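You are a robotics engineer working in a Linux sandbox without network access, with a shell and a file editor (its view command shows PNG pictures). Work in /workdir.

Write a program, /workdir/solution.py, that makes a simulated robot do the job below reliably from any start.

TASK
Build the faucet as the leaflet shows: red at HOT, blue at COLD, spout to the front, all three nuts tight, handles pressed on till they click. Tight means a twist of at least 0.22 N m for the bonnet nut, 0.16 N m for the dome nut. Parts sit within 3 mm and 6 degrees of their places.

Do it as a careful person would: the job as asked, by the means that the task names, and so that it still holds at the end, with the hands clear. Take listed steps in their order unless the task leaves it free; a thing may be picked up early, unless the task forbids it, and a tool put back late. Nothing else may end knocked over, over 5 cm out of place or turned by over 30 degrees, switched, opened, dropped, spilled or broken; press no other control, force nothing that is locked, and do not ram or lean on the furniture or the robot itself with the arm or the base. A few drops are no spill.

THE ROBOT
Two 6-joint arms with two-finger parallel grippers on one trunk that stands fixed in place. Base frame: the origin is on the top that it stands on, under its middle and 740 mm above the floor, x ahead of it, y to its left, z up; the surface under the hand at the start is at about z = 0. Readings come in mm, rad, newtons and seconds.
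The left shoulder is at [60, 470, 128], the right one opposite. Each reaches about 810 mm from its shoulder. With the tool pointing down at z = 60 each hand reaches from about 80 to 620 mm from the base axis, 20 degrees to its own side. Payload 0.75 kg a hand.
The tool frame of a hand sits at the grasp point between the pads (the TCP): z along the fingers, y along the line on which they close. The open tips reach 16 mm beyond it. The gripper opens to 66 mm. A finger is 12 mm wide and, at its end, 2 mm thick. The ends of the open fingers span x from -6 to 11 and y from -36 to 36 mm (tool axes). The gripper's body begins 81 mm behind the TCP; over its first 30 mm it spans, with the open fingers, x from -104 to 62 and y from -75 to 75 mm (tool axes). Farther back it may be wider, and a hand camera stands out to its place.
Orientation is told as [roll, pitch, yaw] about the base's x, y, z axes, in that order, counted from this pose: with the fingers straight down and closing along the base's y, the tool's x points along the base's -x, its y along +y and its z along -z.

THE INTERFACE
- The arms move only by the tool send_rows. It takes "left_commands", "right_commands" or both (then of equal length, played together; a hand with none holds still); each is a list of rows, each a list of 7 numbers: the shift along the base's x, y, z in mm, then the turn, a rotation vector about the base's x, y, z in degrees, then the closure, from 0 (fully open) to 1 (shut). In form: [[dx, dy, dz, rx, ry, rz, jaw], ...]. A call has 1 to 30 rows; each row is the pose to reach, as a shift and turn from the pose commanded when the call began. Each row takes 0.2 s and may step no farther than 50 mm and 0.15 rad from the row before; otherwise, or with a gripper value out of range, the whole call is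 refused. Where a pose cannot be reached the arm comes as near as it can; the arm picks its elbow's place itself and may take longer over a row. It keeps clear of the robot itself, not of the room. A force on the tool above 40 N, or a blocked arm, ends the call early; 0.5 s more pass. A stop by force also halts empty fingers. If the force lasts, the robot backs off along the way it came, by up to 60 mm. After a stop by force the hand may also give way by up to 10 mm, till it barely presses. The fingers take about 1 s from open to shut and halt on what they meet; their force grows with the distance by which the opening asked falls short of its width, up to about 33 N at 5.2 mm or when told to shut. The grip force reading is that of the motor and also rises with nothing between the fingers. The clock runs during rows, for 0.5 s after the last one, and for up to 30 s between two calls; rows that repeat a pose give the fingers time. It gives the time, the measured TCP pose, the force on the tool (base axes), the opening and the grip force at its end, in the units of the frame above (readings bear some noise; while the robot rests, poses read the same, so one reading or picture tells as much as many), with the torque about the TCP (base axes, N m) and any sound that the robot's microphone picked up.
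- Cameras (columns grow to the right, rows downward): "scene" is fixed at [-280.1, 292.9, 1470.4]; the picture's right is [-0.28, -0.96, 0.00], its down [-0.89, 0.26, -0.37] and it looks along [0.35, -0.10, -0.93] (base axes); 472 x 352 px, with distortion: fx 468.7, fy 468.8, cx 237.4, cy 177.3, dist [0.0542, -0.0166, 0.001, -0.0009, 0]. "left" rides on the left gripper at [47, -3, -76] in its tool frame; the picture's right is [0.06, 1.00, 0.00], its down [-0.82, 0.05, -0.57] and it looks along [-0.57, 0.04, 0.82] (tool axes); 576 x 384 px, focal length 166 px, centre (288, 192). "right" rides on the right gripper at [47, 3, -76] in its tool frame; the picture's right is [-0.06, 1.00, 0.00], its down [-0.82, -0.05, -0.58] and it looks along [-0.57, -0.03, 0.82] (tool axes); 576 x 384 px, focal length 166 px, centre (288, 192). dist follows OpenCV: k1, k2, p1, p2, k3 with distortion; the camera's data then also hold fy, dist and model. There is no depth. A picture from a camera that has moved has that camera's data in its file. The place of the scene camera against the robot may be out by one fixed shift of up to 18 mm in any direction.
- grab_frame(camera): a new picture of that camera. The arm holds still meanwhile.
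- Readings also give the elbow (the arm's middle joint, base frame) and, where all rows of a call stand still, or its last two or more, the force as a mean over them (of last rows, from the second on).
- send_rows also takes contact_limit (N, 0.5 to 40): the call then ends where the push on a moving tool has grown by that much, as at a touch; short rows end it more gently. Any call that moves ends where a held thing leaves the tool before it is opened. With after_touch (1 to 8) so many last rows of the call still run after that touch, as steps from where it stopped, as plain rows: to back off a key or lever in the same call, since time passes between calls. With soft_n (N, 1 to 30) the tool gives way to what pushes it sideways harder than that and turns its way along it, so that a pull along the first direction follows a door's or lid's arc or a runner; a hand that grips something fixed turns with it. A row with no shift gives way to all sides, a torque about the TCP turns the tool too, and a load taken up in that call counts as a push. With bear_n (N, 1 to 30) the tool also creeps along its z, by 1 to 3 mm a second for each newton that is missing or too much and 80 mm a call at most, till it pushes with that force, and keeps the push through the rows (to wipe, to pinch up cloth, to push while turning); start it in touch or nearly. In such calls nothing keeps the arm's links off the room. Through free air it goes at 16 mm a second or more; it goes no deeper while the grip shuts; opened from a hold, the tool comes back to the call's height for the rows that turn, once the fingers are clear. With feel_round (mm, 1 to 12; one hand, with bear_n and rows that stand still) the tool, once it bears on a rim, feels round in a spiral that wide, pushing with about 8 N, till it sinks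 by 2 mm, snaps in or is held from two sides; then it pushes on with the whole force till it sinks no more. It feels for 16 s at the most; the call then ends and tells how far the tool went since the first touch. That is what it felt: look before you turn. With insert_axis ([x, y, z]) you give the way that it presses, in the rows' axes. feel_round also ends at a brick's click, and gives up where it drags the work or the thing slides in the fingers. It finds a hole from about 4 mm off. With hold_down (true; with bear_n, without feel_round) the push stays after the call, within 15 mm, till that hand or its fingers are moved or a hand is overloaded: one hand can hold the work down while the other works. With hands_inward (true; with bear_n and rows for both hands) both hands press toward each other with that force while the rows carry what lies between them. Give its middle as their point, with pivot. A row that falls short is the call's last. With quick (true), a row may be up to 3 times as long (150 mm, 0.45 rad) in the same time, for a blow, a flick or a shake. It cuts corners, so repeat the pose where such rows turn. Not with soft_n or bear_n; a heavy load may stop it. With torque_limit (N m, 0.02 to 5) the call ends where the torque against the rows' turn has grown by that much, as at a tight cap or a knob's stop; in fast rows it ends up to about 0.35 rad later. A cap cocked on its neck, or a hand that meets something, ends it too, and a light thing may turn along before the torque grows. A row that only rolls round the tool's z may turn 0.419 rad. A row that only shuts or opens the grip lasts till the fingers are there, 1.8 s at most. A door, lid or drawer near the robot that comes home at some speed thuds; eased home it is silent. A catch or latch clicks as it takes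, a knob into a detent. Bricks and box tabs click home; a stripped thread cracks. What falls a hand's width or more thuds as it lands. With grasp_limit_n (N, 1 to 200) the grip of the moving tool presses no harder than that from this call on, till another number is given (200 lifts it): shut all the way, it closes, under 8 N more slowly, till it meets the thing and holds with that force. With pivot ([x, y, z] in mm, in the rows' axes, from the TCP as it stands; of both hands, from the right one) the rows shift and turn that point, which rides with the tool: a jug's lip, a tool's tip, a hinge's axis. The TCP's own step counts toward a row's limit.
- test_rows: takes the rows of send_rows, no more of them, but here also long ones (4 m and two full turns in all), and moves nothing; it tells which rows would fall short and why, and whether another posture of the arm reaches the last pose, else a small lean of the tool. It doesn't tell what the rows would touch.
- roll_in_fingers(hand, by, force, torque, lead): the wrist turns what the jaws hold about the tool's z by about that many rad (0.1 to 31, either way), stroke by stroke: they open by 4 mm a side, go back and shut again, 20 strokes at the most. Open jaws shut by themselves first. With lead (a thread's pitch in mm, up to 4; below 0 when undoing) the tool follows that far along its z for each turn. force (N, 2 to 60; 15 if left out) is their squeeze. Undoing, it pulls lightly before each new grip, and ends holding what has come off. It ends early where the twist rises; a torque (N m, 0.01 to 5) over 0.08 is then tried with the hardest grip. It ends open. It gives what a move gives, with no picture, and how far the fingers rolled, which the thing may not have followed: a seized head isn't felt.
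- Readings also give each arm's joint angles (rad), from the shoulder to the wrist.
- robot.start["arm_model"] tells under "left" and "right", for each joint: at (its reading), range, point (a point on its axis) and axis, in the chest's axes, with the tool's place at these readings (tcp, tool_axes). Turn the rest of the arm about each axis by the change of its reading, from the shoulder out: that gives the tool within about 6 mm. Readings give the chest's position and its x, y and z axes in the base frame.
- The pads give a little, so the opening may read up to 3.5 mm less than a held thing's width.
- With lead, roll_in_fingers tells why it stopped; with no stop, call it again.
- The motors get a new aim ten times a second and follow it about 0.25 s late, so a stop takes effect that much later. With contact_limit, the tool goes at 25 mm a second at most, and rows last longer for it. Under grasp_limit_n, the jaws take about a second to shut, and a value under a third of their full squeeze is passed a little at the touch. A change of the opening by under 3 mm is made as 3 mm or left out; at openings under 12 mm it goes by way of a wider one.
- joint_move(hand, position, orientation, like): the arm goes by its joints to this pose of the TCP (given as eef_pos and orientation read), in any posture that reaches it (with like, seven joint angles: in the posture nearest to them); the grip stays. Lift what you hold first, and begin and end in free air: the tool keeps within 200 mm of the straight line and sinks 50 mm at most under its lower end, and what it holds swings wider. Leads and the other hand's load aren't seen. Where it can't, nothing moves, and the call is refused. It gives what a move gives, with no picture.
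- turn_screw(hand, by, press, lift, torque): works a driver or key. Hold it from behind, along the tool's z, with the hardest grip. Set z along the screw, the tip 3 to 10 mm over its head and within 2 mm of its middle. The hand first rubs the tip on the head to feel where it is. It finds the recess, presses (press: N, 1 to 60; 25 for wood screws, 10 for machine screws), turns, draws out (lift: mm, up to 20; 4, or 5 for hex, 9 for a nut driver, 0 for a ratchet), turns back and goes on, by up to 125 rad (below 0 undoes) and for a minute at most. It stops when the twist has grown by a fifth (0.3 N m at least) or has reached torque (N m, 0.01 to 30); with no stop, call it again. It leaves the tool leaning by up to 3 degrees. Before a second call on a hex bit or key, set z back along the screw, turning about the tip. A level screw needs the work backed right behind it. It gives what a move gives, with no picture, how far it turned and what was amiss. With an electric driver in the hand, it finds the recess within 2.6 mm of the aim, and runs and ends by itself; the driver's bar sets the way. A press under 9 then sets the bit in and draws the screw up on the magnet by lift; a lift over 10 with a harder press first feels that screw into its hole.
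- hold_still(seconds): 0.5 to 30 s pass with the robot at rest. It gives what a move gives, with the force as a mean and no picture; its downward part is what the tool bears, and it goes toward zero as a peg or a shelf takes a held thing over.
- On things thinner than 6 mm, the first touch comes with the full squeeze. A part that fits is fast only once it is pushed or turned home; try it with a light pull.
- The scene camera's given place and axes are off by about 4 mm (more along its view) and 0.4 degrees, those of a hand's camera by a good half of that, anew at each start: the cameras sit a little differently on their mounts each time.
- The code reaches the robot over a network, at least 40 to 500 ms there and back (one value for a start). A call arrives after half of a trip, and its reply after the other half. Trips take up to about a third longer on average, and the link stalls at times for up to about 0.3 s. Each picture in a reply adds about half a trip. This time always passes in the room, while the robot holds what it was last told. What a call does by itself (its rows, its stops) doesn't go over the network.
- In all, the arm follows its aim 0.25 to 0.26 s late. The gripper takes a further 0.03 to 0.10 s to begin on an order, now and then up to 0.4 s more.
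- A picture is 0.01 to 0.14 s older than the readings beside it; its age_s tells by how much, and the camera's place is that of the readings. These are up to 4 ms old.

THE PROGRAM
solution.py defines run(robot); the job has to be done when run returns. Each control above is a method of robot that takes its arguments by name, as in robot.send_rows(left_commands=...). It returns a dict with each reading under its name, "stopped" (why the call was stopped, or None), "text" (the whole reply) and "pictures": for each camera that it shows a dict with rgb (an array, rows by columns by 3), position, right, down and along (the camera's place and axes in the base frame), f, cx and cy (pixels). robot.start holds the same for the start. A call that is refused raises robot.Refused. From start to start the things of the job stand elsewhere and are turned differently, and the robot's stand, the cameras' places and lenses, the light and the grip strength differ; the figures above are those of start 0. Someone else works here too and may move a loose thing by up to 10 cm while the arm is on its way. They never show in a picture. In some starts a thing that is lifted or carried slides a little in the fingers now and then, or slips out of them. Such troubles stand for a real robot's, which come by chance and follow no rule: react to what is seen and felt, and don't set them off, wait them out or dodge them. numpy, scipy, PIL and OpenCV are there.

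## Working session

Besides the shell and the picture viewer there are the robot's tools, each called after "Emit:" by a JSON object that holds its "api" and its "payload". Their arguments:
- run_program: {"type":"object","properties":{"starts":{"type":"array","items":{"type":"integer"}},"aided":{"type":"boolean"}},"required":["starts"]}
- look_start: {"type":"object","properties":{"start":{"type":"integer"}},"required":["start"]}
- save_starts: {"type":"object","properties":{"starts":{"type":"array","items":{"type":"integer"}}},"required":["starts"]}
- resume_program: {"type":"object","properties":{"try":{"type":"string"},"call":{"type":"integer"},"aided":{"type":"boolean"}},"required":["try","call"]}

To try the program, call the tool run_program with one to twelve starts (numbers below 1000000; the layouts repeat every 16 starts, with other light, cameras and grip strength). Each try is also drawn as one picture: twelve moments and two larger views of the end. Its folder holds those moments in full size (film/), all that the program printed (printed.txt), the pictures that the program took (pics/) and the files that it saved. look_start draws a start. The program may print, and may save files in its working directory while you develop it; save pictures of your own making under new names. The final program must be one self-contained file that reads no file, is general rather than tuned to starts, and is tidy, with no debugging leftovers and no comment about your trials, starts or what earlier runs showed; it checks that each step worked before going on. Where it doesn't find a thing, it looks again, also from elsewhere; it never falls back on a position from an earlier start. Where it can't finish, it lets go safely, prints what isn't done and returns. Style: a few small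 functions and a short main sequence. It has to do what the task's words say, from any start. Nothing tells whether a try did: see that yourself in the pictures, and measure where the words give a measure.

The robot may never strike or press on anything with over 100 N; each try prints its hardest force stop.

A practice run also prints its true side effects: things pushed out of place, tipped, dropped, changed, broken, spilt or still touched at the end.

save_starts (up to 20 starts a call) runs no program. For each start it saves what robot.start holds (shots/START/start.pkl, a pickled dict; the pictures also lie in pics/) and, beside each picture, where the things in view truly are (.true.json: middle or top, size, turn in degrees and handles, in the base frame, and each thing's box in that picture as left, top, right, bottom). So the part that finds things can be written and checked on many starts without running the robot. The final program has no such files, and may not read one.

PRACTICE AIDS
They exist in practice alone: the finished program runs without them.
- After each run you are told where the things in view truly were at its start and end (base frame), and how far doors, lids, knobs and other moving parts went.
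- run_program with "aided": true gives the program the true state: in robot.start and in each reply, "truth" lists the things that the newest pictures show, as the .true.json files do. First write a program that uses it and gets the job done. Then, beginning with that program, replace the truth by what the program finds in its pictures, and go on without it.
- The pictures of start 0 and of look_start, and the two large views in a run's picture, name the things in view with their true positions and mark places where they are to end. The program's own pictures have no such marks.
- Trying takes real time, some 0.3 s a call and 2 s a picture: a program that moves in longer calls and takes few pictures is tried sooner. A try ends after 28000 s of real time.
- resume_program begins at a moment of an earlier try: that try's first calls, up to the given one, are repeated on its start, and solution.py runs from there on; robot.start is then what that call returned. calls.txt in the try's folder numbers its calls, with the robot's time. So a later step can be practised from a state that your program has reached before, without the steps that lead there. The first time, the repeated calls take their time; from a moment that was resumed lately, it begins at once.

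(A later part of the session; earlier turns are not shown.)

Emit:
{"api": "run_program", "payload": {"starts": [160,161,162,163,164,165,166,167,168,170,174,175], "aided": true}}

```text
start 160: the program ran to its end; ended at 1727 s after 883 calls; force stops 0; side effects: none; picture: runs/027_start160/film.png
truly, at the start (base frame, mm): faucet base middle [120.0, 200.0, 63.0], turned 90.0 degrees; hot cartridge middle [197.0, 444.0, 24.0], turned 103.0 degrees; bell cover middle [280.0, 123.0, 14.0], turned 150.0 degrees; cold cartridge middle [267.0, 229.0, 24.0], turned -117.0 degrees; bell cover middle [363.0, 165.0, 14.0], turned -69.0 degrees; bearing ring middle [230.0, 490.0, 22.0], turned -102.0 degrees; swivel spout middle [338.0, 621.0, 16.0], turned -175.0 degrees; bonnet nut middle [144.0, -8.0, 8.0], turned -96.0 degrees; hot handle middle [449.0, -138.0, 13.0], turned -71.0 degrees; bonnet nut middle [337.0, -152.0, 8.0], turned -121.0 degrees; cold handle middle [355.0, -31.0, 13.0], turned -9.0 degrees; dome nut middle [534.0, -36.0, 11.0], turned -76.0 degrees; slotted lid middle [409.0, -513.0, 13.0], turned -88.0 degrees; mesh lid middle [409.0, -423.0, 13.0], turned -87.0 degrees; small-parts cup middle [389.0, -330.0, 50.0], turned -92.0 degrees; carrier frame middle [259.0, -550.0, 18.0], turned -90.0 degrees
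truly, at the end (base frame, mm): faucet base middle [115.0, 202.0, 63.0], turned 89.0 degrees; bell cover middle [114.0, 101.0, 74.0], turned 164.0 degrees; bell cover middle [117.0, 303.0, 74.0], turned 168.0 degrees; bearing ring middle [115.0, 202.0, 68.0], turned -28.0 degrees; swivel spout middle [207.0, 202.0, 113.0], turned 90.0 degrees; hot handle middle [114.0, 100.0, 105.0], turned 178.0 degrees; cold handle middle [117.0, 304.0, 105.0], turned -90.0 degrees; dome nut middle [115.0, 202.0, 125.0], turned 28.0 degrees; small-parts cup middle [389.0, -330.0, 50.0], turned -92.0 degrees; cutlery cup middle [249.0, -330.0, 50.0], turned -88.0 degrees; mesh lid middle [409.0, -423.0, 13.0], turned -87.0 degrees; faucet parts board middle [325.0, 505.0, 25.0], turned -102.0 degrees; slotted lid middle [409.0, -513.0, 13.0], turned -88.0 degrees; carrier frame middle [259.0, -550.0, 18.0], turned -90.0 degrees; cutlery cup middle [389.0, -232.0, 50.0], turned -93.0 degrees; cutlery cup middle [249.0, -232.0, 50.0], turned -89.0 degrees
Mishap with the hot cartridge: dropped
Mishap with the bonnet nut: dropped
Mishap with the bell cover: dropped
Mishap with the dome nut: dropped

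start 161: the program ran to its end; ended at 1593 s after 818 calls; force stops 0; side effects: none; picture: runs/027_start161/film.png
truly, at the start (base frame, mm): faucet base middle [352.0, 167.0, 63.0], turned -91.0 degrees; hot cartridge middle [255.0, 241.0, 24.0], turned 83.0 degrees; bell cover middle [242.0, 2.0, 14.0], turned 92.0 degrees; cold cartridge middle [444.0, 239.0, 24.0], turned -21.0 degrees; bell cover middle [140.0, 77.0, 14.0], turned 10.0 degrees; bearing ring middle [257.0, 459.0, 22.0], turned -105.0 degrees; swivel spout middle [373.0, 505.0, 57.0], turned -105.0 degrees; bonnet nut middle [148.0, -31.0, 8.0], turned -44.0 degrees; hot handle middle [483.0, -163.0, 13.0], turned -54.0 degrees; bonnet nut middle [221.0, -146.0, 8.0], turned -113.0 degrees; cold handle middle [328.0, -91.0, 13.0], turned -2.0 degrees; dome nut middle [478.0, -29.0, 11.0], turned -105.0 degrees; small-parts cup middle [389.0, -380.0, 50.0], turned -92.0 degrees; mesh lid middle [409.0, -473.0, 13.0], turned -87.0 degrees; slotted lid middle [409.0, -563.0, 13.0], turned -88.0 degrees; cutlery cup middle [249.0, -380.0, 50.0], turned -88.0 degrees
truly, at the end (base frame, mm): faucet base middle [349.0, 168.0, 63.0], turned -90.0 degrees; bell cover middle [350.0, 270.0, 74.0], turned -179.0 degrees; bell cover middle [349.0, 66.0, 74.0], turned -45.0 degrees; bearing ring middle [350.0, 168.0, 68.0], turned -92.0 degrees; swivel spout middle [258.0, 168.0, 113.0], turned -90.0 degrees; hot handle middle [350.0, 269.0, 105.0], turned -90.0 degrees; cold handle middle [349.0, 66.0, 105.0], turned -91.0 degrees; dome nut middle [349.0, 168.0, 125.0], turned 162.0 degrees; small-parts cup middle [389.0, -380.0, 50.0], turned -92.0 degrees; cutlery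 cup middle [249.0, -380.0, 50.0], turned -88.0 degrees; faucet parts board middle [353.0, 469.0, 25.0], turned -105.0 degrees; mesh lid middle [409.0, -473.0, 13.0], turned -87.0 degrees; cutlery cup middle [389.0, -282.0, 50.0], turned -93.0 degrees; cutlery cup middle [249.0, -282.0, 50.0], turned -89.0 degrees; slotted lid middle [409.0, -563.0, 13.0], turned -88.0 degrees; carrier frame middle [259.0, -600.0, 18.0], turned -90.0 degrees
Mishap with the bonnet nut: dropped
Mishap with the bonnet nut: it is not on its place
Mishap with the bell cover: dropped
Mishap with the bell cover: dropped

start 162: the program ran to its end; ended at 461 s after 208 calls; force stops 0; side effects: fc nut0 on the floor; picture: runs/027_start162/film.png
truly, at the start (base frame, mm): faucet base middle [113.0, 257.0, 63.0], turned 5.0 degrees; hot cartridge middle [204.0, 410.0, 36.0], turned 32.0 degrees; bell cover middle [270.0, 87.0, 14.0], turned 142.0 degrees; cold cartridge middle [481.0, 107.0, 24.0], turned 55.0 degrees; bell cover middle [171.0, 122.0, 14.0], turned 149.0 degrees; bearing ring middle [253.0, 403.0, 22.0], turned -96.0 degrees; swivel spout middle [339.0, 366.0, 39.0], turned 8.0 degrees; bonnet nut middle [338.0, -38.0, 8.0], turned 94.0 degrees; hot handle middle [451.0, -159.0, 13.0], turned -70.0 degrees; bonnet nut middle [136.0, -145.0, 8.0], turned 35.0 degrees; cold handle middle [428.0, -22.0, 13.0], turned -55.0 degrees; dome nut middle [543.0, -69.0, 11.0], turned -81.0 degrees; small-parts cup middle [389.0, -380.0, 50.0], turned -92.0 degrees; mesh lid middle [409.0, -473.0, 13.0], turned -87.0 degrees; slotted lid middle [409.0, -563.0, 13.0], turned -88.0 degrees; cutlery cup middle [249.0, -380.0, 50.0], turned -88.0 degrees
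truly, at the end (base frame, mm): faucet base middle [113.0, 257.0, 63.0], turned 5.0 degrees; hot cartridge middle [12.0, 248.0, 84.0], turned 159.0 degrees; bell cover middle [270.0, 87.0, 14.0], turned 142.0 degrees; cold cartridge middle [214.0, 266.0, 84.0], turned 12.0 degrees; bell cover middle [171.0, 122.0, 14.0], turned 149.0 degrees; bearing ring middle [253.0, 403.0, 22.0], turned -96.0 degrees; swivel spout middle [339.0, 366.0, 39.0], turned 8.0 degrees; hot handle middle [451.0, -159.0, 13.0], turned -70.0 degrees; bonnet nut middle [136.0, -145.0, 8.0], turned 35.0 degrees; cold handle middle [428.0, -22.0, 13.0], turned -55.0 degrees; dome nut middle [543.0, -69.0, 11.0], turned -81.0 degrees; small-parts cup middle [389.0, -380.0, 50.0], turned -92.0 degrees; cutlery cup middle [249.0, -380.0, 50.0], turned -88.0 degrees; faucet parts board middle [346.0, 429.0, 25.0], turned -96.0 degrees; mesh lid middle [409.0, -473.0, 13.0], turned -87.0 degrees; cutlery cup middle [389.0, -282.0, 50.0], turned -93.0 degrees
Mishap with the bonnet nut: dropped
FAILED bonnet nut the bonnet nut is nowhere to be seen

start 163: the program ran to its end; ended at 1670 s after 859 calls; force stops 0; side effects: none; picture: runs/027_start163/film.png
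truly, at the start (base frame, mm): faucet base middle [367.0, 163.0, 63.0], turned -92.0 degrees; hot cartridge middle [129.0, 269.0, 24.0], turned -40.0 degrees; bell cover middle [112.0, 180.0, 14.0], turned -173.0 degrees; cold cartridge middle [491.0, 315.0, 24.0], turned 25.0 degrees; bell cover middle [233.0, 123.0, 14.0], turned -102.0 degrees; bearing ring middle [220.0, 398.0, 22.0], turned -87.0 degrees; swivel spout middle [315.0, 478.0, 57.0], turned -87.0 degrees; bonnet nut middle [166.0, -25.0, 8.0], turned -116.0 degrees; hot handle middle [423.0, -172.0, 13.0], turned 147.0 degrees; bonnet nut middle [250.0, -73.0, 8.0], turned -26.0 degrees; cold handle middle [340.0, -73.0, 13.0], turned -40.0 degrees; dome nut middle [482.0, -73.0, 11.0], turned -102.0 degrees; small-parts cup middle [389.0, -380.0, 50.0], turned -92.0 degrees; mesh lid middle [409.0, -473.0, 13.0], turned -87.0 degrees; slotted lid middle [409.0, -563.0, 13.0], turned -88.0 degrees; cutlery cup middle [249.0, -380.0, 50.0], turned -88.0 degrees
truly, at the end (base frame, mm): faucet base middle [364.0, 164.0, 63.0], turned -92.0 degrees; bell cover middle [367.0, 266.0, 74.0], turned 81.0 degrees; bell cover middle [361.0, 63.0, 74.0], turned -81.0 degrees; bearing ring middle [364.0, 165.0, 68.0], turned -5.0 degrees; swivel spout middle [272.0, 166.0, 113.0], turned -91.0 degrees; hot handle middle [367.0, 266.0, 105.0], turned 88.0 degrees; cold handle middle [360.0, 62.0, 105.0], turned -92.0 degrees; dome nut middle [364.0, 164.0, 125.0], turned 22.0 degrees; small-parts cup middle [389.0, -380.0, 50.0], turned -92.0 degrees; cutlery cup middle [249.0, -380.0, 50.0], turned -88.0 degrees; faucet parts board middle [308.0, 438.0, 25.0], turned -87.0 degrees; mesh lid middle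 [409.0, -473.0, 13.0], turned -87.0 degrees; cutlery cup middle [389.0, -282.0, 50.0], turned -93.0 degrees; cutlery cup middle [249.0, -282.0, 50.0], turned -89.0 degrees; slotted lid middle [409.0, -563.0, 13.0], turned -88.0 degrees; carrier frame middle [259.0, -600.0, 18.0], turned -90.0 degrees
Mishap with the hot cartridge: dropped
Mishap with the bonnet nut: dropped
Mishap with the bell cover: dropped
Mishap with the bearing ring: dropped

start 164: the program ran to its end; ended at 3456 s after 1293 calls; force stops 0; side effects: none; picture: runs/027_start164/film.png
truly, at the start (base frame, mm): faucet base middle [330.0, 147.0, 63.0], turned -96.0 degrees; hot cartridge middle [170.0, 150.0, 24.0], turned -38.0 degrees; bell cover middle [457.0, 190.0, 14.0], turned -5.0 degrees; cold cartridge middle [338.0, 313.0, 9.0], turned -109.0 degrees; bell cover middle [190.0, 13.0, 14.0], turned -44.0 degrees; bearing ring middle [273.0, 372.0, 22.0], turned -75.0 degrees; swivel spout middle [350.0, 470.0, 57.0], turned -75.0 degrees; bonnet nut middle [319.0, -42.0, 8.0], turned -94.0 degrees; hot handle middle [294.0, -157.0, 13.0], turned -76.0 degrees; bonnet nut middle [196.0, -77.0, 8.0], turned -60.0 degrees; cold handle middle [455.0, -56.0, 13.0], turned -111.0 degrees; dome nut middle [488.0, -141.0, 11.0], turned -117.0 degrees; small-parts cup middle [389.0, -380.0, 50.0], turned -92.0 degrees; mesh lid middle [409.0, -473.0, 13.0], turned -87.0 degrees; slotted lid middle [409.0, -563.0, 13.0], turned -88.0 degrees; cutlery cup middle [249.0, -380.0, 50.0], turned -88.0 degrees
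truly, at the end (base frame, mm): faucet base middle [328.0, 148.0, 63.0], turned -96.0 degrees; bell cover middle [338.0, 249.0, 74.0], turned -40.0 degrees; bell cover middle [317.0, 46.0, 74.0], turned 40.0 degrees; swivel spout middle [236.0, 156.0, 113.0], turned -95.0 degrees; hot handle middle [338.0, 249.0, 105.0], turned -96.0 degrees; cold handle middle [318.0, 47.0, 105.0], turned -96.0 degrees; dome nut middle [328.0, 148.0, 125.0], turned 117.0 degrees; small-parts cup middle [389.0, -380.0, 50.0], turned -92.0 degrees; cutlery cup middle [249.0, -380.0, 50.0], turned -88.0 degrees; faucet parts board middle [351.0, 429.0, 25.0], turned -75.0 degrees; mesh lid middle [409.0, -473.0, 13.0], turned -87.0 degrees; cutlery cup middle [389.0, -282.0, 50.0], turned -93.0 degrees; cutlery cup middle [249.0, -282.0, 50.0], turned -89.0 degrees; slotted lid middle [409.0, -563.0, 13.0], turned -88.0 degrees; carrier frame middle [259.0, -600.0, 18.0], turned -90.0 degrees; carrier leaflet middle [628.0, -600.0, 133.0], turned -90.0 degrees
Mishap with the hot cartridge: dropped
Mishap with the cold cartridge: dropped
Mishap with the bonnet nut: it is no longer where it was
Mishap with the spout: dropped
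Mishap with the spout: it is not on its place
Mishap with the spout: no hand can get there
Mishap with the spout: it cannot be brought to the base

start 165: the program ran to its end; ended at 2325 s after 1128 calls; force stops 0; side effects: none; picture: runs/027_start165/film.png
truly, at the start (base frame, mm): faucet base middle [356.0, 152.0, 63.0], turned -91.0 degrees; hot cartridge middle [184.0, 266.0, 24.0], turned 94.0 degrees; bell cover middle [173.0, 156.0, 14.0], turned 169.0 degrees; cold cartridge middle [244.0, 155.0, 24.0], turned 130.0 degrees; bell cover middle [244.0, 30.0, 14.0], turned 87.0 degrees; bearing ring middle [261.0, 405.0, 22.0], turned -80.0 degrees; swivel spout middle [346.0, 495.0, 57.0], turned -80.0 degrees; bonnet nut middle [159.0, -28.0, 8.0], turned 38.0 degrees; hot handle middle [444.0, -181.0, 13.0], turned -80.0 degrees; bonnet nut middle [257.0, -77.0, 8.0], turned -70.0 degrees; cold handle middle [338.0, -92.0, 13.0], turned -37.0 degrees; dome nut middle [539.0, -80.0, 11.0], turned -83.0 degrees; small-parts cup middle [389.0, -380.0, 50.0], turned -92.0 degrees; mesh lid middle [409.0, -473.0, 13.0], turned -87.0 degrees; slotted lid middle [409.0, -563.0, 13.0], turned -88.0 degrees; cutlery cup middle [249.0, -380.0, 50.0], turned -88.0 degrees
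truly, at the end (base frame, mm): faucet base middle [353.0, 153.0, 63.0], turned -91.0 degrees; bell cover middle [351.0, 52.0, 74.0], turned -3.0 degrees; bell cover middle [355.0, 255.0, 74.0], turned 146.0 degrees; swivel spout middle [261.0, 155.0, 113.0], turned -92.0 degrees; hot handle middle [354.0, 255.0, 105.0], turned -1.0 degrees; cold handle middle [351.0, 51.0, 105.0], turned 90.0 degrees; dome nut middle [353.0, 153.0, 125.0], turned 62.0 degrees; small-parts cup middle [389.0, -380.0, 50.0], turned -92.0 degrees; cutlery cup middle [249.0, -380.0, 50.0], turned -88.0 degrees; faucet parts board middle [343.0, 454.0, 25.0], turned -80.0 degrees; mesh lid middle [409.0, -473.0, 13.0], turned -87.0 degrees; cutlery cup middle [389.0, -282.0, 50.0], turned -93.0 degrees; cutlery cup middle [249.0, -282.0, 50.0], turned -89.0 degrees; slotted lid middle [409.0, -563.0, 13.0], turned -88.0 degrees; carrier frame middle [259.0, -600.0, 18.0], turned -90.0 degrees; carrier leaflet middle [628.0, -600.0, 133.0], turned -90.0 degrees
Mishap with the hot cartridge: dropped
Mishap with the bonnet nut: dropped
Mishap with the bonnet nut: it is not on its place
Mishap with the bell cover: dropped
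Mishap with the bell cover: dropped
Mishap with the hot handle: dropped
Mishap with the hot handle: it is no longer where it was
Mishap with the hot handle: the fingers do not hold it
Mishap with the hot handle: stopped in row 5 (right hand): the held thing left the tool; the commanded pose is now the measured one
Mishap with the hot handle: the fingers do not hold it
Mishap with the cold handle: dropped

start 166: the program ran to its end; ended at 2906 s after 1322 calls; force stops 0; side effects: none; picture: runs/027_start166/film.png
truly, at the start (base frame, mm): faucet base middle [396.0, 167.0, 63.0], turned 75.0 degrees; hot cartridge middle [461.0, 406.0, 36.0], turned -142.0 degrees; bell cover middle [210.0, 148.0, 14.0], turned -140.0 degrees; cold cartridge middle [176.0, 330.0, 24.0], turned 126.0 degrees; bell cover middle [113.0, 46.0, 14.0], turned -121.0 degrees; bearing ring middle [255.0, 443.0, 22.0], turned -99.0 degrees; swivel spout middle [364.0, 502.0, 57.0], turned -99.0 degrees; bonnet nut middle [233.0, 47.0, 8.0], turned -86.0 degrees; hot handle middle [469.0, -187.0, 13.0], turned -48.0 degrees; bonnet nut middle [199.0, -175.0, 8.0], turned -66.0 degrees; cold handle middle [311.0, -94.0, 13.0], turned 176.0 degrees; dome nut middle [522.0, -94.0, 11.0], turned -127.0 degrees; small-parts cup middle [389.0, -380.0, 50.0], turned -92.0 degrees; mesh lid middle [409.0, -473.0, 13.0], turned -87.0 degrees; slotted lid middle [409.0, -563.0, 13.0], turned -88.0 degrees; cutlery cup middle [249.0, -380.0, 50.0], turned -88.0 degrees
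truly, at the end (base frame, mm): faucet base middle [365.0, 189.0, 63.0], turned 79.0 degrees; bell cover middle [346.0, 89.0, 74.0], turned 91.0 degrees; bell cover middle [385.0, 287.0, 74.0], turned 46.0 degrees; bearing ring middle [365.0, 189.0, 68.0], turned 45.0 degrees; swivel spout middle [455.0, 169.0, 113.0], turned 78.0 degrees; hot handle middle [345.0, 89.0, 105.0], turned 78.0 degrees; cold handle middle [385.0, 288.0, 105.0], turned -12.0 degrees; dome nut middle [365.0, 189.0, 125.0], turned -132.0 degrees; small-parts cup middle [389.0, -380.0, 50.0], turned -92.0 degrees; cutlery cup middle [249.0, -380.0, 50.0], turned -88.0 degrees; mesh lid middle [409.0, -473.0, 13.0], turned -87.0 degrees; faucet parts board middle [349.0, 464.0, 25.0], turned -99.0 degrees; cutlery cup middle [389.0, -282.0, 50.0], turned -93.0 degrees; cutlery cup middle [249.0, -282.0, 50.0], turned -89.0 degrees; slotted lid middle [409.0, -563.0, 13.0], turned -88.0 degrees; carrier frame middle [259.0, -600.0, 18.0], turned -90.0 degrees
Mishap with the hot cartridge: dropped
Mishap with the hot cartridge: it is not on its place
Mishap with the cold cartridge: dropped
Mishap with the bonnet nut: dropped
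Mishap with the bonnet nut: dropped
Mishap with the bonnet nut: it is not on its place
Mishap with the bearing ring: dropped
Mishap with the bearing ring: it is not on its place
Mishap with the dome nut: dropped
Mishap with the dome nut: no hand can get there
Mishap with the dome nut: no hand can get there
Mishap with the hot handle: dropped
Mishap with the hot handle: it does not go on
Mishap with the cold handle: dropped

start 167: the program ran to its end; ended at 2899 s after 1193 calls; force stops 0; side effects: fc dome was dropped, not set down; fc bell1 was dropped, not set down; fc spout was dropped, not set down; picture: runs/027_start167/film.png
truly, at the start (base frame, mm): faucet base middle [340.0, 119.0, 63.0], turned 96.0 degrees; hot cartridge middle [343.0, 510.0, 24.0], turned 21.0 degrees; bell cover middle [463.0, 8.0, 14.0], turned -2.0 degrees; cold cartridge middle [420.0, 353.0, 36.0], turned -153.0 degrees; bell cover middle [220.0, 45.0, 14.0], turned -107.0 degrees; bearing ring middle [226.0, 366.0, 22.0], turned -91.0 degrees; swivel spout middle [327.0, 439.0, 57.0], turned -91.0 degrees; bonnet nut middle [151.0, -8.0, 8.0], turned -99.0 degrees; hot handle middle [349.0, -213.0, 13.0], turned -104.0 degrees; bonnet nut middle [160.0, -86.0, 8.0], turned 32.0 degrees; cold handle middle [433.0, -144.0, 13.0], turned 0.0 degrees; dome nut middle [514.0, -186.0, 11.0], turned -94.0 degrees; small-parts cup middle [389.0, -430.0, 50.0], turned -92.0 degrees; mesh lid middle [409.0, -523.0, 13.0], turned -87.0 degrees; cutlery cup middle [389.0, -332.0, 50.0], turned -93.0 degrees; cutlery cup middle [249.0, -430.0, 50.0], turned -88.0 degrees
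truly, at the end (base frame, mm): faucet base middle [324.0, 124.0, 63.0], turned 92.0 degrees; hot cartridge middle [328.0, 22.0, 84.0], turned -138.0 degrees; bell cover middle [327.0, 23.0, 74.0], turned 65.0 degrees; bell cover middle [320.0, 226.0, 74.0], turned -60.0 degrees; bearing ring middle [323.0, 124.0, 68.0], turned -116.0 degrees; swivel spout middle [493.0, 37.0, 22.0], turned -36.0 degrees; hot handle middle [328.0, 22.0, 105.0], turned -88.0 degrees; cold handle middle [320.0, 225.0, 105.0], turned 92.0 degrees; dome nut middle [324.0, 124.0, 125.0], turned -155.0 degrees; small-parts cup middle [389.0, -430.0, 50.0], turned -92.0 degrees; cutlery cup middle [249.0, -430.0, 50.0], turned -88.0 degrees; cutlery cup middle [389.0, -332.0, 50.0], turned -93.0 degrees; cutlery cup middle [249.0, -332.0, 50.0], turned -89.0 degrees; faucet parts board middle [317.0, 399.0, 25.0], turned -91.0 degrees; mesh lid middle [409.0, -523.0, 13.0], turned -87.0 degrees; slotted lid middle [409.0, -613.0, 13.0], turned -88.0 degrees
Mishap with the bell cover: dropped
Mishap with the bell cover: stopped in row 4 (left hand): the held thing left the tool; the commanded pose is now the measured one
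Mishap with the bell cover: it is no longer where it was
Mishap with the bell cover: dropped
Mishap with the bell cover: the fingers do not hold it
Mishap with the spout: dropped
FAILED spout the spout is nowhere to be seen
Mishap with the dome nut: dropped
Mishap with the dome nut: it is no longer where it was
Mishap with the dome nut: it is no longer where it was
Mishap with the dome nut: stopped in row 3 (left hand): the held thing left the tool; the commanded pose is now the measured one
Mishap with the dome nut: it is not on its place
Mishap with the hot handle: it is no longer where it was

start 168: the program ran to its end; ended at 2688 s after 1086 calls; force stops 0; side effects: none; picture: runs/027_start168/film.png
truly, at the start (base frame, mm): faucet base middle [373.0, 169.0, 63.0], turned -91.0 degrees; hot cartridge middle [472.0, 110.0, 24.0], turned -72.0 degrees; bell cover middle [219.0, 49.0, 14.0], turned 135.0 degrees; cold cartridge middle [476.0, 222.0, 24.0], turned 76.0 degrees; bell cover middle [635.0, -152.0, 14.0], turned -39.0 degrees; bearing ring middle [239.0, 439.0, 22.0], turned -96.0 degrees; swivel spout middle [345.0, 504.0, 57.0], turned -96.0 degrees; bonnet nut middle [295.0, -39.0, 8.0], turned -116.0 degrees; hot handle middle [330.0, -170.0, 13.0], turned -96.0 degrees; bonnet nut middle [171.0, -144.0, 8.0], turned -84.0 degrees; cold handle middle [381.0, -69.0, 13.0], turned -39.0 degrees; dome nut middle [471.0, -94.0, 11.0], turned -81.0 degrees; small-parts cup middle [389.0, -380.0, 50.0], turned -92.0 degrees; mesh lid middle [409.0, -473.0, 13.0], turned -87.0 degrees; slotted lid middle [409.0, -563.0, 13.0], turned -88.0 degrees; cutlery cup middle [249.0, -380.0, 50.0], turned -88.0 degrees
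truly, at the end (base frame, mm): faucet base middle [370.0, 169.0, 63.0], turned -92.0 degrees; hot cartridge middle [372.0, 271.0, 84.0], turned 0.0 degrees; bell cover middle [373.0, 270.0, 74.0], turned -137.0 degrees; bell cover middle [367.0, 67.0, 74.0], turned -93.0 degrees; bearing ring middle [370.0, 169.0, 68.0], turned -117.0 degrees; swivel spout middle [278.0, 172.0, 113.0], turned -92.0 degrees; hot handle middle [283.0, 207.0, 17.0], turned 12.0 degrees; cold handle middle [367.0, 67.0, 105.0], turned -92.0 degrees; dome nut middle [370.0, 169.0, 125.0], turned 8.0 degrees; small-parts cup middle [389.0, -380.0, 50.0], turned -92.0 degrees; cutlery cup middle [249.0, -380.0, 50.0], turned -88.0 degrees; faucet parts board middle [331.0, 465.0, 25.0], turned -96.0 degrees; mesh lid middle [409.0, -473.0, 13.0], turned -87.0 degrees; cutlery cup middle [389.0, -282.0, 50.0], turned -93.0 degrees; cutlery cup middle [249.0, -282.0, 50.0], turned -89.0 degrees; slotted lid middle [409.0, -563.0, 13.0], turned -88.0 degrees
Mishap with the bell cover: stopped in row 6 (left hand): the held thing left the tool; the commanded pose is now the measured one
Mishap with the bell cover: dropped
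Mishap with the bearing ring: dropped
Mishap with the hot handle: dropped
Mishap with the hot handle: no hand can get there
Mishap with the hot handle: no hand can get there
Mishap with the hot handle: no hand can get there
Mishap with the hot handle: no hand can get there
Mishap with the hot handle: no hand can get there
Mishap with the hot handle: no hand can get there
Mishap with the hot handle: no hand can get there
FAILED hot handle the hot handle could not be fitted
Mishap with the cold handle: dropped
Mishap with the cold handle: it is not on its place
Mishap with the cold handle: stopped in row 3 (left hand): the held thing left the tool; the commanded pose is now the measured one

start 170: the program ran to its end; ended at 1959 s after 937 calls; force stops 0; side effects: fc cold handle on the floor; fc nut1 was dropped, not set down; fc spout was dropped, not set down; fc cold handle was dropped, not set down; picture: runs/027_start170/film.png
truly, at the start (base frame, mm): faucet base middle [219.0, 152.0, 63.0], turned 175.0 degrees; hot cartridge middle [419.0, 295.0, 24.0], turned -171.0 degrees; bell cover middle [283.0, -84.0, 14.0], turned -75.0 degrees; cold cartridge middle [499.0, 59.0, 24.0], turned -115.0 degrees; bell cover middle [582.0, -118.0, 14.0], turned -102.0 degrees; bearing ring middle [266.0, 423.0, 22.0], turned -86.0 degrees; swivel spout middle [360.0, 504.0, 57.0], turned -86.0 degrees; bonnet nut middle [194.0, -73.0, 8.0], turned 103.0 degrees; hot handle middle [300.0, -187.0, 13.0], turned -93.0 degrees; bonnet nut middle [128.0, -70.0, 8.0], turned -82.0 degrees; cold handle middle [385.0, -64.0, 13.0], turned -30.0 degrees; dome nut middle [465.0, -107.0, 11.0], turned -92.0 degrees; small-parts cup middle [389.0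, -380.0, 50.0], turned -92.0 degrees; mesh lid middle [409.0, -473.0, 13.0], turned -87.0 degrees; slotted lid middle [409.0, -563.0, 13.0], turned -88.0 degrees; cutlery cup middle [249.0, -380.0, 50.0], turned -88.0 degrees
truly, at the end (base frame, mm): faucet base middle [218.0, 158.0, 63.0], turned 174.0 degrees; hot cartridge middle [320.0, 148.0, 84.0], turned 138.0 degrees; bell cover middle [319.0, 149.0, 74.0], turned 114.0 degrees; cold cartridge middle [118.0, 168.0, 84.0], turned -62.0 degrees; bell cover middle [117.0, 168.0, 74.0], turned 12.0 degrees; bearing ring middle [219.0, 158.0, 68.0], turned -47.0 degrees; swivel spout middle [228.0, 250.0, 113.0], turned 174.0 degrees; hot handle middle [320.0, 148.0, 105.0], turned 85.0 degrees; dome nut middle [218.0, 158.0, 125.0], turned 64.0 degrees; small-parts cup middle [389.0, -380.0, 50.0], turned -92.0 degrees; cutlery cup middle [249.0, -380.0, 50.0], turned -88.0 degrees; faucet parts board middle [354.0, 464.0, 25.0], turned -86.0 degrees; mesh lid middle [409.0, -473.0, 13.0], turned -87.0 degrees; cutlery cup middle [389.0, -282.0, 50.0], turned -93.0 degrees; cutlery cup middle [249.0, -282.0, 50.0], turned -89.0 degrees; slotted lid middle [409.0, -563.0, 13.0], turned -88.0 degrees
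Mishap with the bonnet nut: dropped
Mishap with the bonnet nut: it is no longer where it was
Mishap with the bonnet nut: dropped
Mishap with the bell cover: stopped in row 6 (left hand): the held thing left the tool; the commanded pose is now the measured one
Mishap with the bearing ring: stopped in row 3 (left hand): the held thing left the tool; the commanded pose is now the measured one
Mishap with the spout: dropped
Mishap with the cold handle: dropped
FAILED cold handle the cold handle is nowhere to be seen

start 174: the program ran to its end; ended at 2571 s after 989 calls; force stops 0; side effects: none; picture: runs/027_start174/film.png
truly, at the start (base frame, mm): faucet base middle [274.0, 179.0, 63.0], turned 97.0 degrees; hot cartridge middle [403.0, 135.0, 24.0], turned 82.0 degrees; bell cover middle [503.0, -188.0, 14.0], turned 121.0 degrees; cold cartridge middle [491.0, 420.0, 16.0], turned -82.0 degrees; bell cover middle [406.0, 53.0, 14.0], turned -23.0 degrees; bearing ring middle [236.0, 405.0, 22.0], turned -86.0 degrees; swivel spout middle [330.0, 486.0, 57.0], turned -86.0 degrees; bonnet nut middle [233.0, -94.0, 8.0], turned -68.0 degrees; hot handle middle [360.0, -178.0, 13.0], turned -74.0 degrees; bonnet nut middle [220.0, -206.0, 8.0], turned 40.0 degrees; cold handle middle [362.0, -61.0, 13.0], turned -9.0 degrees; dome nut middle [501.0, -77.0, 11.0], turned -88.0 degrees; small-parts cup middle [389.0, -380.0, 50.0], turned -92.0 degrees; mesh lid middle [409.0, -473.0, 13.0], turned -87.0 degrees; slotted lid middle [409.0, -563.0, 13.0], turned -88.0 degrees; cutlery cup middle [249.0, -380.0, 50.0], turned -88.0 degrees
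truly, at the end (base frame, mm): faucet base middle [265.0, 182.0, 63.0], turned 95.0 degrees; bell cover middle [255.0, 284.0, 74.0], turned -68.0 degrees; cold cartridge middle [256.0, 284.0, 84.0], turned -88.0 degrees; bell cover middle [274.0, 81.0, 74.0], turned 141.0 degrees; swivel spout middle [356.0, 189.0, 113.0], turned 94.0 degrees; hot handle middle [273.0, 81.0, 105.0], turned 5.0 degrees; cold handle middle [348.0, 197.0, 17.0], turned -5.0 degrees; dome nut middle [265.0, 182.0, 125.0], turned -171.0 degrees; small-parts cup middle [389.0, -380.0, 50.0], turned -92.0 degrees; cutlery cup middle [249.0, -380.0, 50.0], turned -88.0 degrees; faucet parts board middle [323.0, 445.0, 25.0], turned -86.0 degrees; mesh lid middle [409.0, -473.0, 13.0], turned -87.0 degrees; cutlery cup middle [389.0, -282.0, 50.0], turned -93.0 degrees; cutlery cup middle [249.0, -282.0, 50.0], turned -89.0 degrees; slotted lid middle [409.0, -563.0, 13.0], turned -88.0 degrees; carrier frame middle [259.0, -600.0, 18.0], turned -90.0 degrees
Mishap with the bonnet nut: dropped
Mishap with the bell cover: dropped
Mishap with the bell cover: it is not on its place
Mishap with the bell cover: it is no longer where it was
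Mishap with the bell cover: dropped
Mishap with the bell cover: it is no longer where it was
Mishap with the dome nut: dropped
Mishap with the cold handle: dropped
Mishap with the cold handle: no hand can get there
Mishap with the cold handle: no hand can get there
Mishap with the cold handle: no hand can get there
Mishap with the cold handle: no hand can get there
Mishap with the cold handle: no hand can get there
Mishap with the cold handle: no hand can get there
Mishap with the cold handle: no hand can get there
FAILED cold handle the cold handle could not be fitted

start 175: the program ran to its end; ended at 2294 s after 1168 calls; force stops 0; side effects: none; picture: runs/027_start175/film.png
truly, at the start (base frame, mm): faucet base middle [222.0, 56.0, 63.0], turned -179.0 degrees; hot cartridge middle [348.0, 210.0, 24.0], turned 17.0 degrees; bell cover middle [431.0, 147.0, 14.0], turned -153.0 degrees; cold cartridge middle [210.0, 485.0, 36.0], turned -12.0 degrees; bell cover middle [79.0, -88.0, 14.0], turned -142.0 degrees; bearing ring middle [254.0, 390.0, 22.0], turned -90.0 degrees; swivel spout middle [326.0, 580.0, 16.0], turned -161.0 degrees; bonnet nut middle [237.0, -48.0, 8.0], turned 165.0 degrees; hot handle middle [458.0, -185.0, 13.0], turned -75.0 degrees; bonnet nut middle [243.0, -196.0, 8.0], turned -97.0 degrees; cold handle middle [370.0, -66.0, 13.0], turned -45.0 degrees; dome nut middle [550.0, -135.0, 11.0], turned -61.0 degrees; small-parts cup middle [389.0, -380.0, 50.0], turned -92.0 degrees; mesh lid middle [409.0, -473.0, 13.0], turned -87.0 degrees; slotted lid middle [409.0, -563.0, 13.0], turned -88.0 degrees; cutlery cup middle [249.0, -380.0, 50.0], turned -88.0 degrees
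truly, at the end (base frame, mm): faucet base middle [220.0, 54.0, 63.0], turned -178.0 degrees; bell cover middle [322.0, 59.0, 74.0], turned -32.0 degrees; bell cover middle [119.0, 50.0, 74.0], turned -140.0 degrees; swivel spout middle [216.0, 146.0, 113.0], turned -177.0 degrees; hot handle middle [322.0, 58.0, 105.0], turned 2.0 degrees; cold handle middle [119.0, 51.0, 105.0], turned 2.0 degrees; dome nut middle [220.0, 54.0, 125.0], turned -6.0 degrees; small-parts cup middle [389.0, -380.0, 50.0], turned -92.0 degrees; cutlery cup middle [249.0, -380.0, 50.0], turned -88.0 degrees; faucet parts board middle [344.0, 425.0, 25.0], turned -90.0 degrees; mesh lid middle [409.0, -473.0, 13.0], turned -87.0 degrees; cutlery cup middle [389.0, -282.0, 50.0], turned -93.0 degrees; cutlery cup middle [249.0, -282.0, 50.0], turned -89.0 degrees; slotted lid middle [409.0, -563.0, 13.0], turned -88.0 degrees; carrier frame middle [259.0, -600.0, 18.0], turned -90.0 degrees; carrier leaflet middle [628.0, -600.0, 133.0], turned -90.0 degrees
Mishap with the cold cartridge: dropped
Mishap with the cold cartridge: it is not on its place
Mishap with the cold cartridge: it does not go on
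Mishap with the bonnet nut: dropped
Mishap with the bonnet nut: dropped
Mishap with the hot handle: dropped
Mishap with the hot handle: the fingers do not hold it
```

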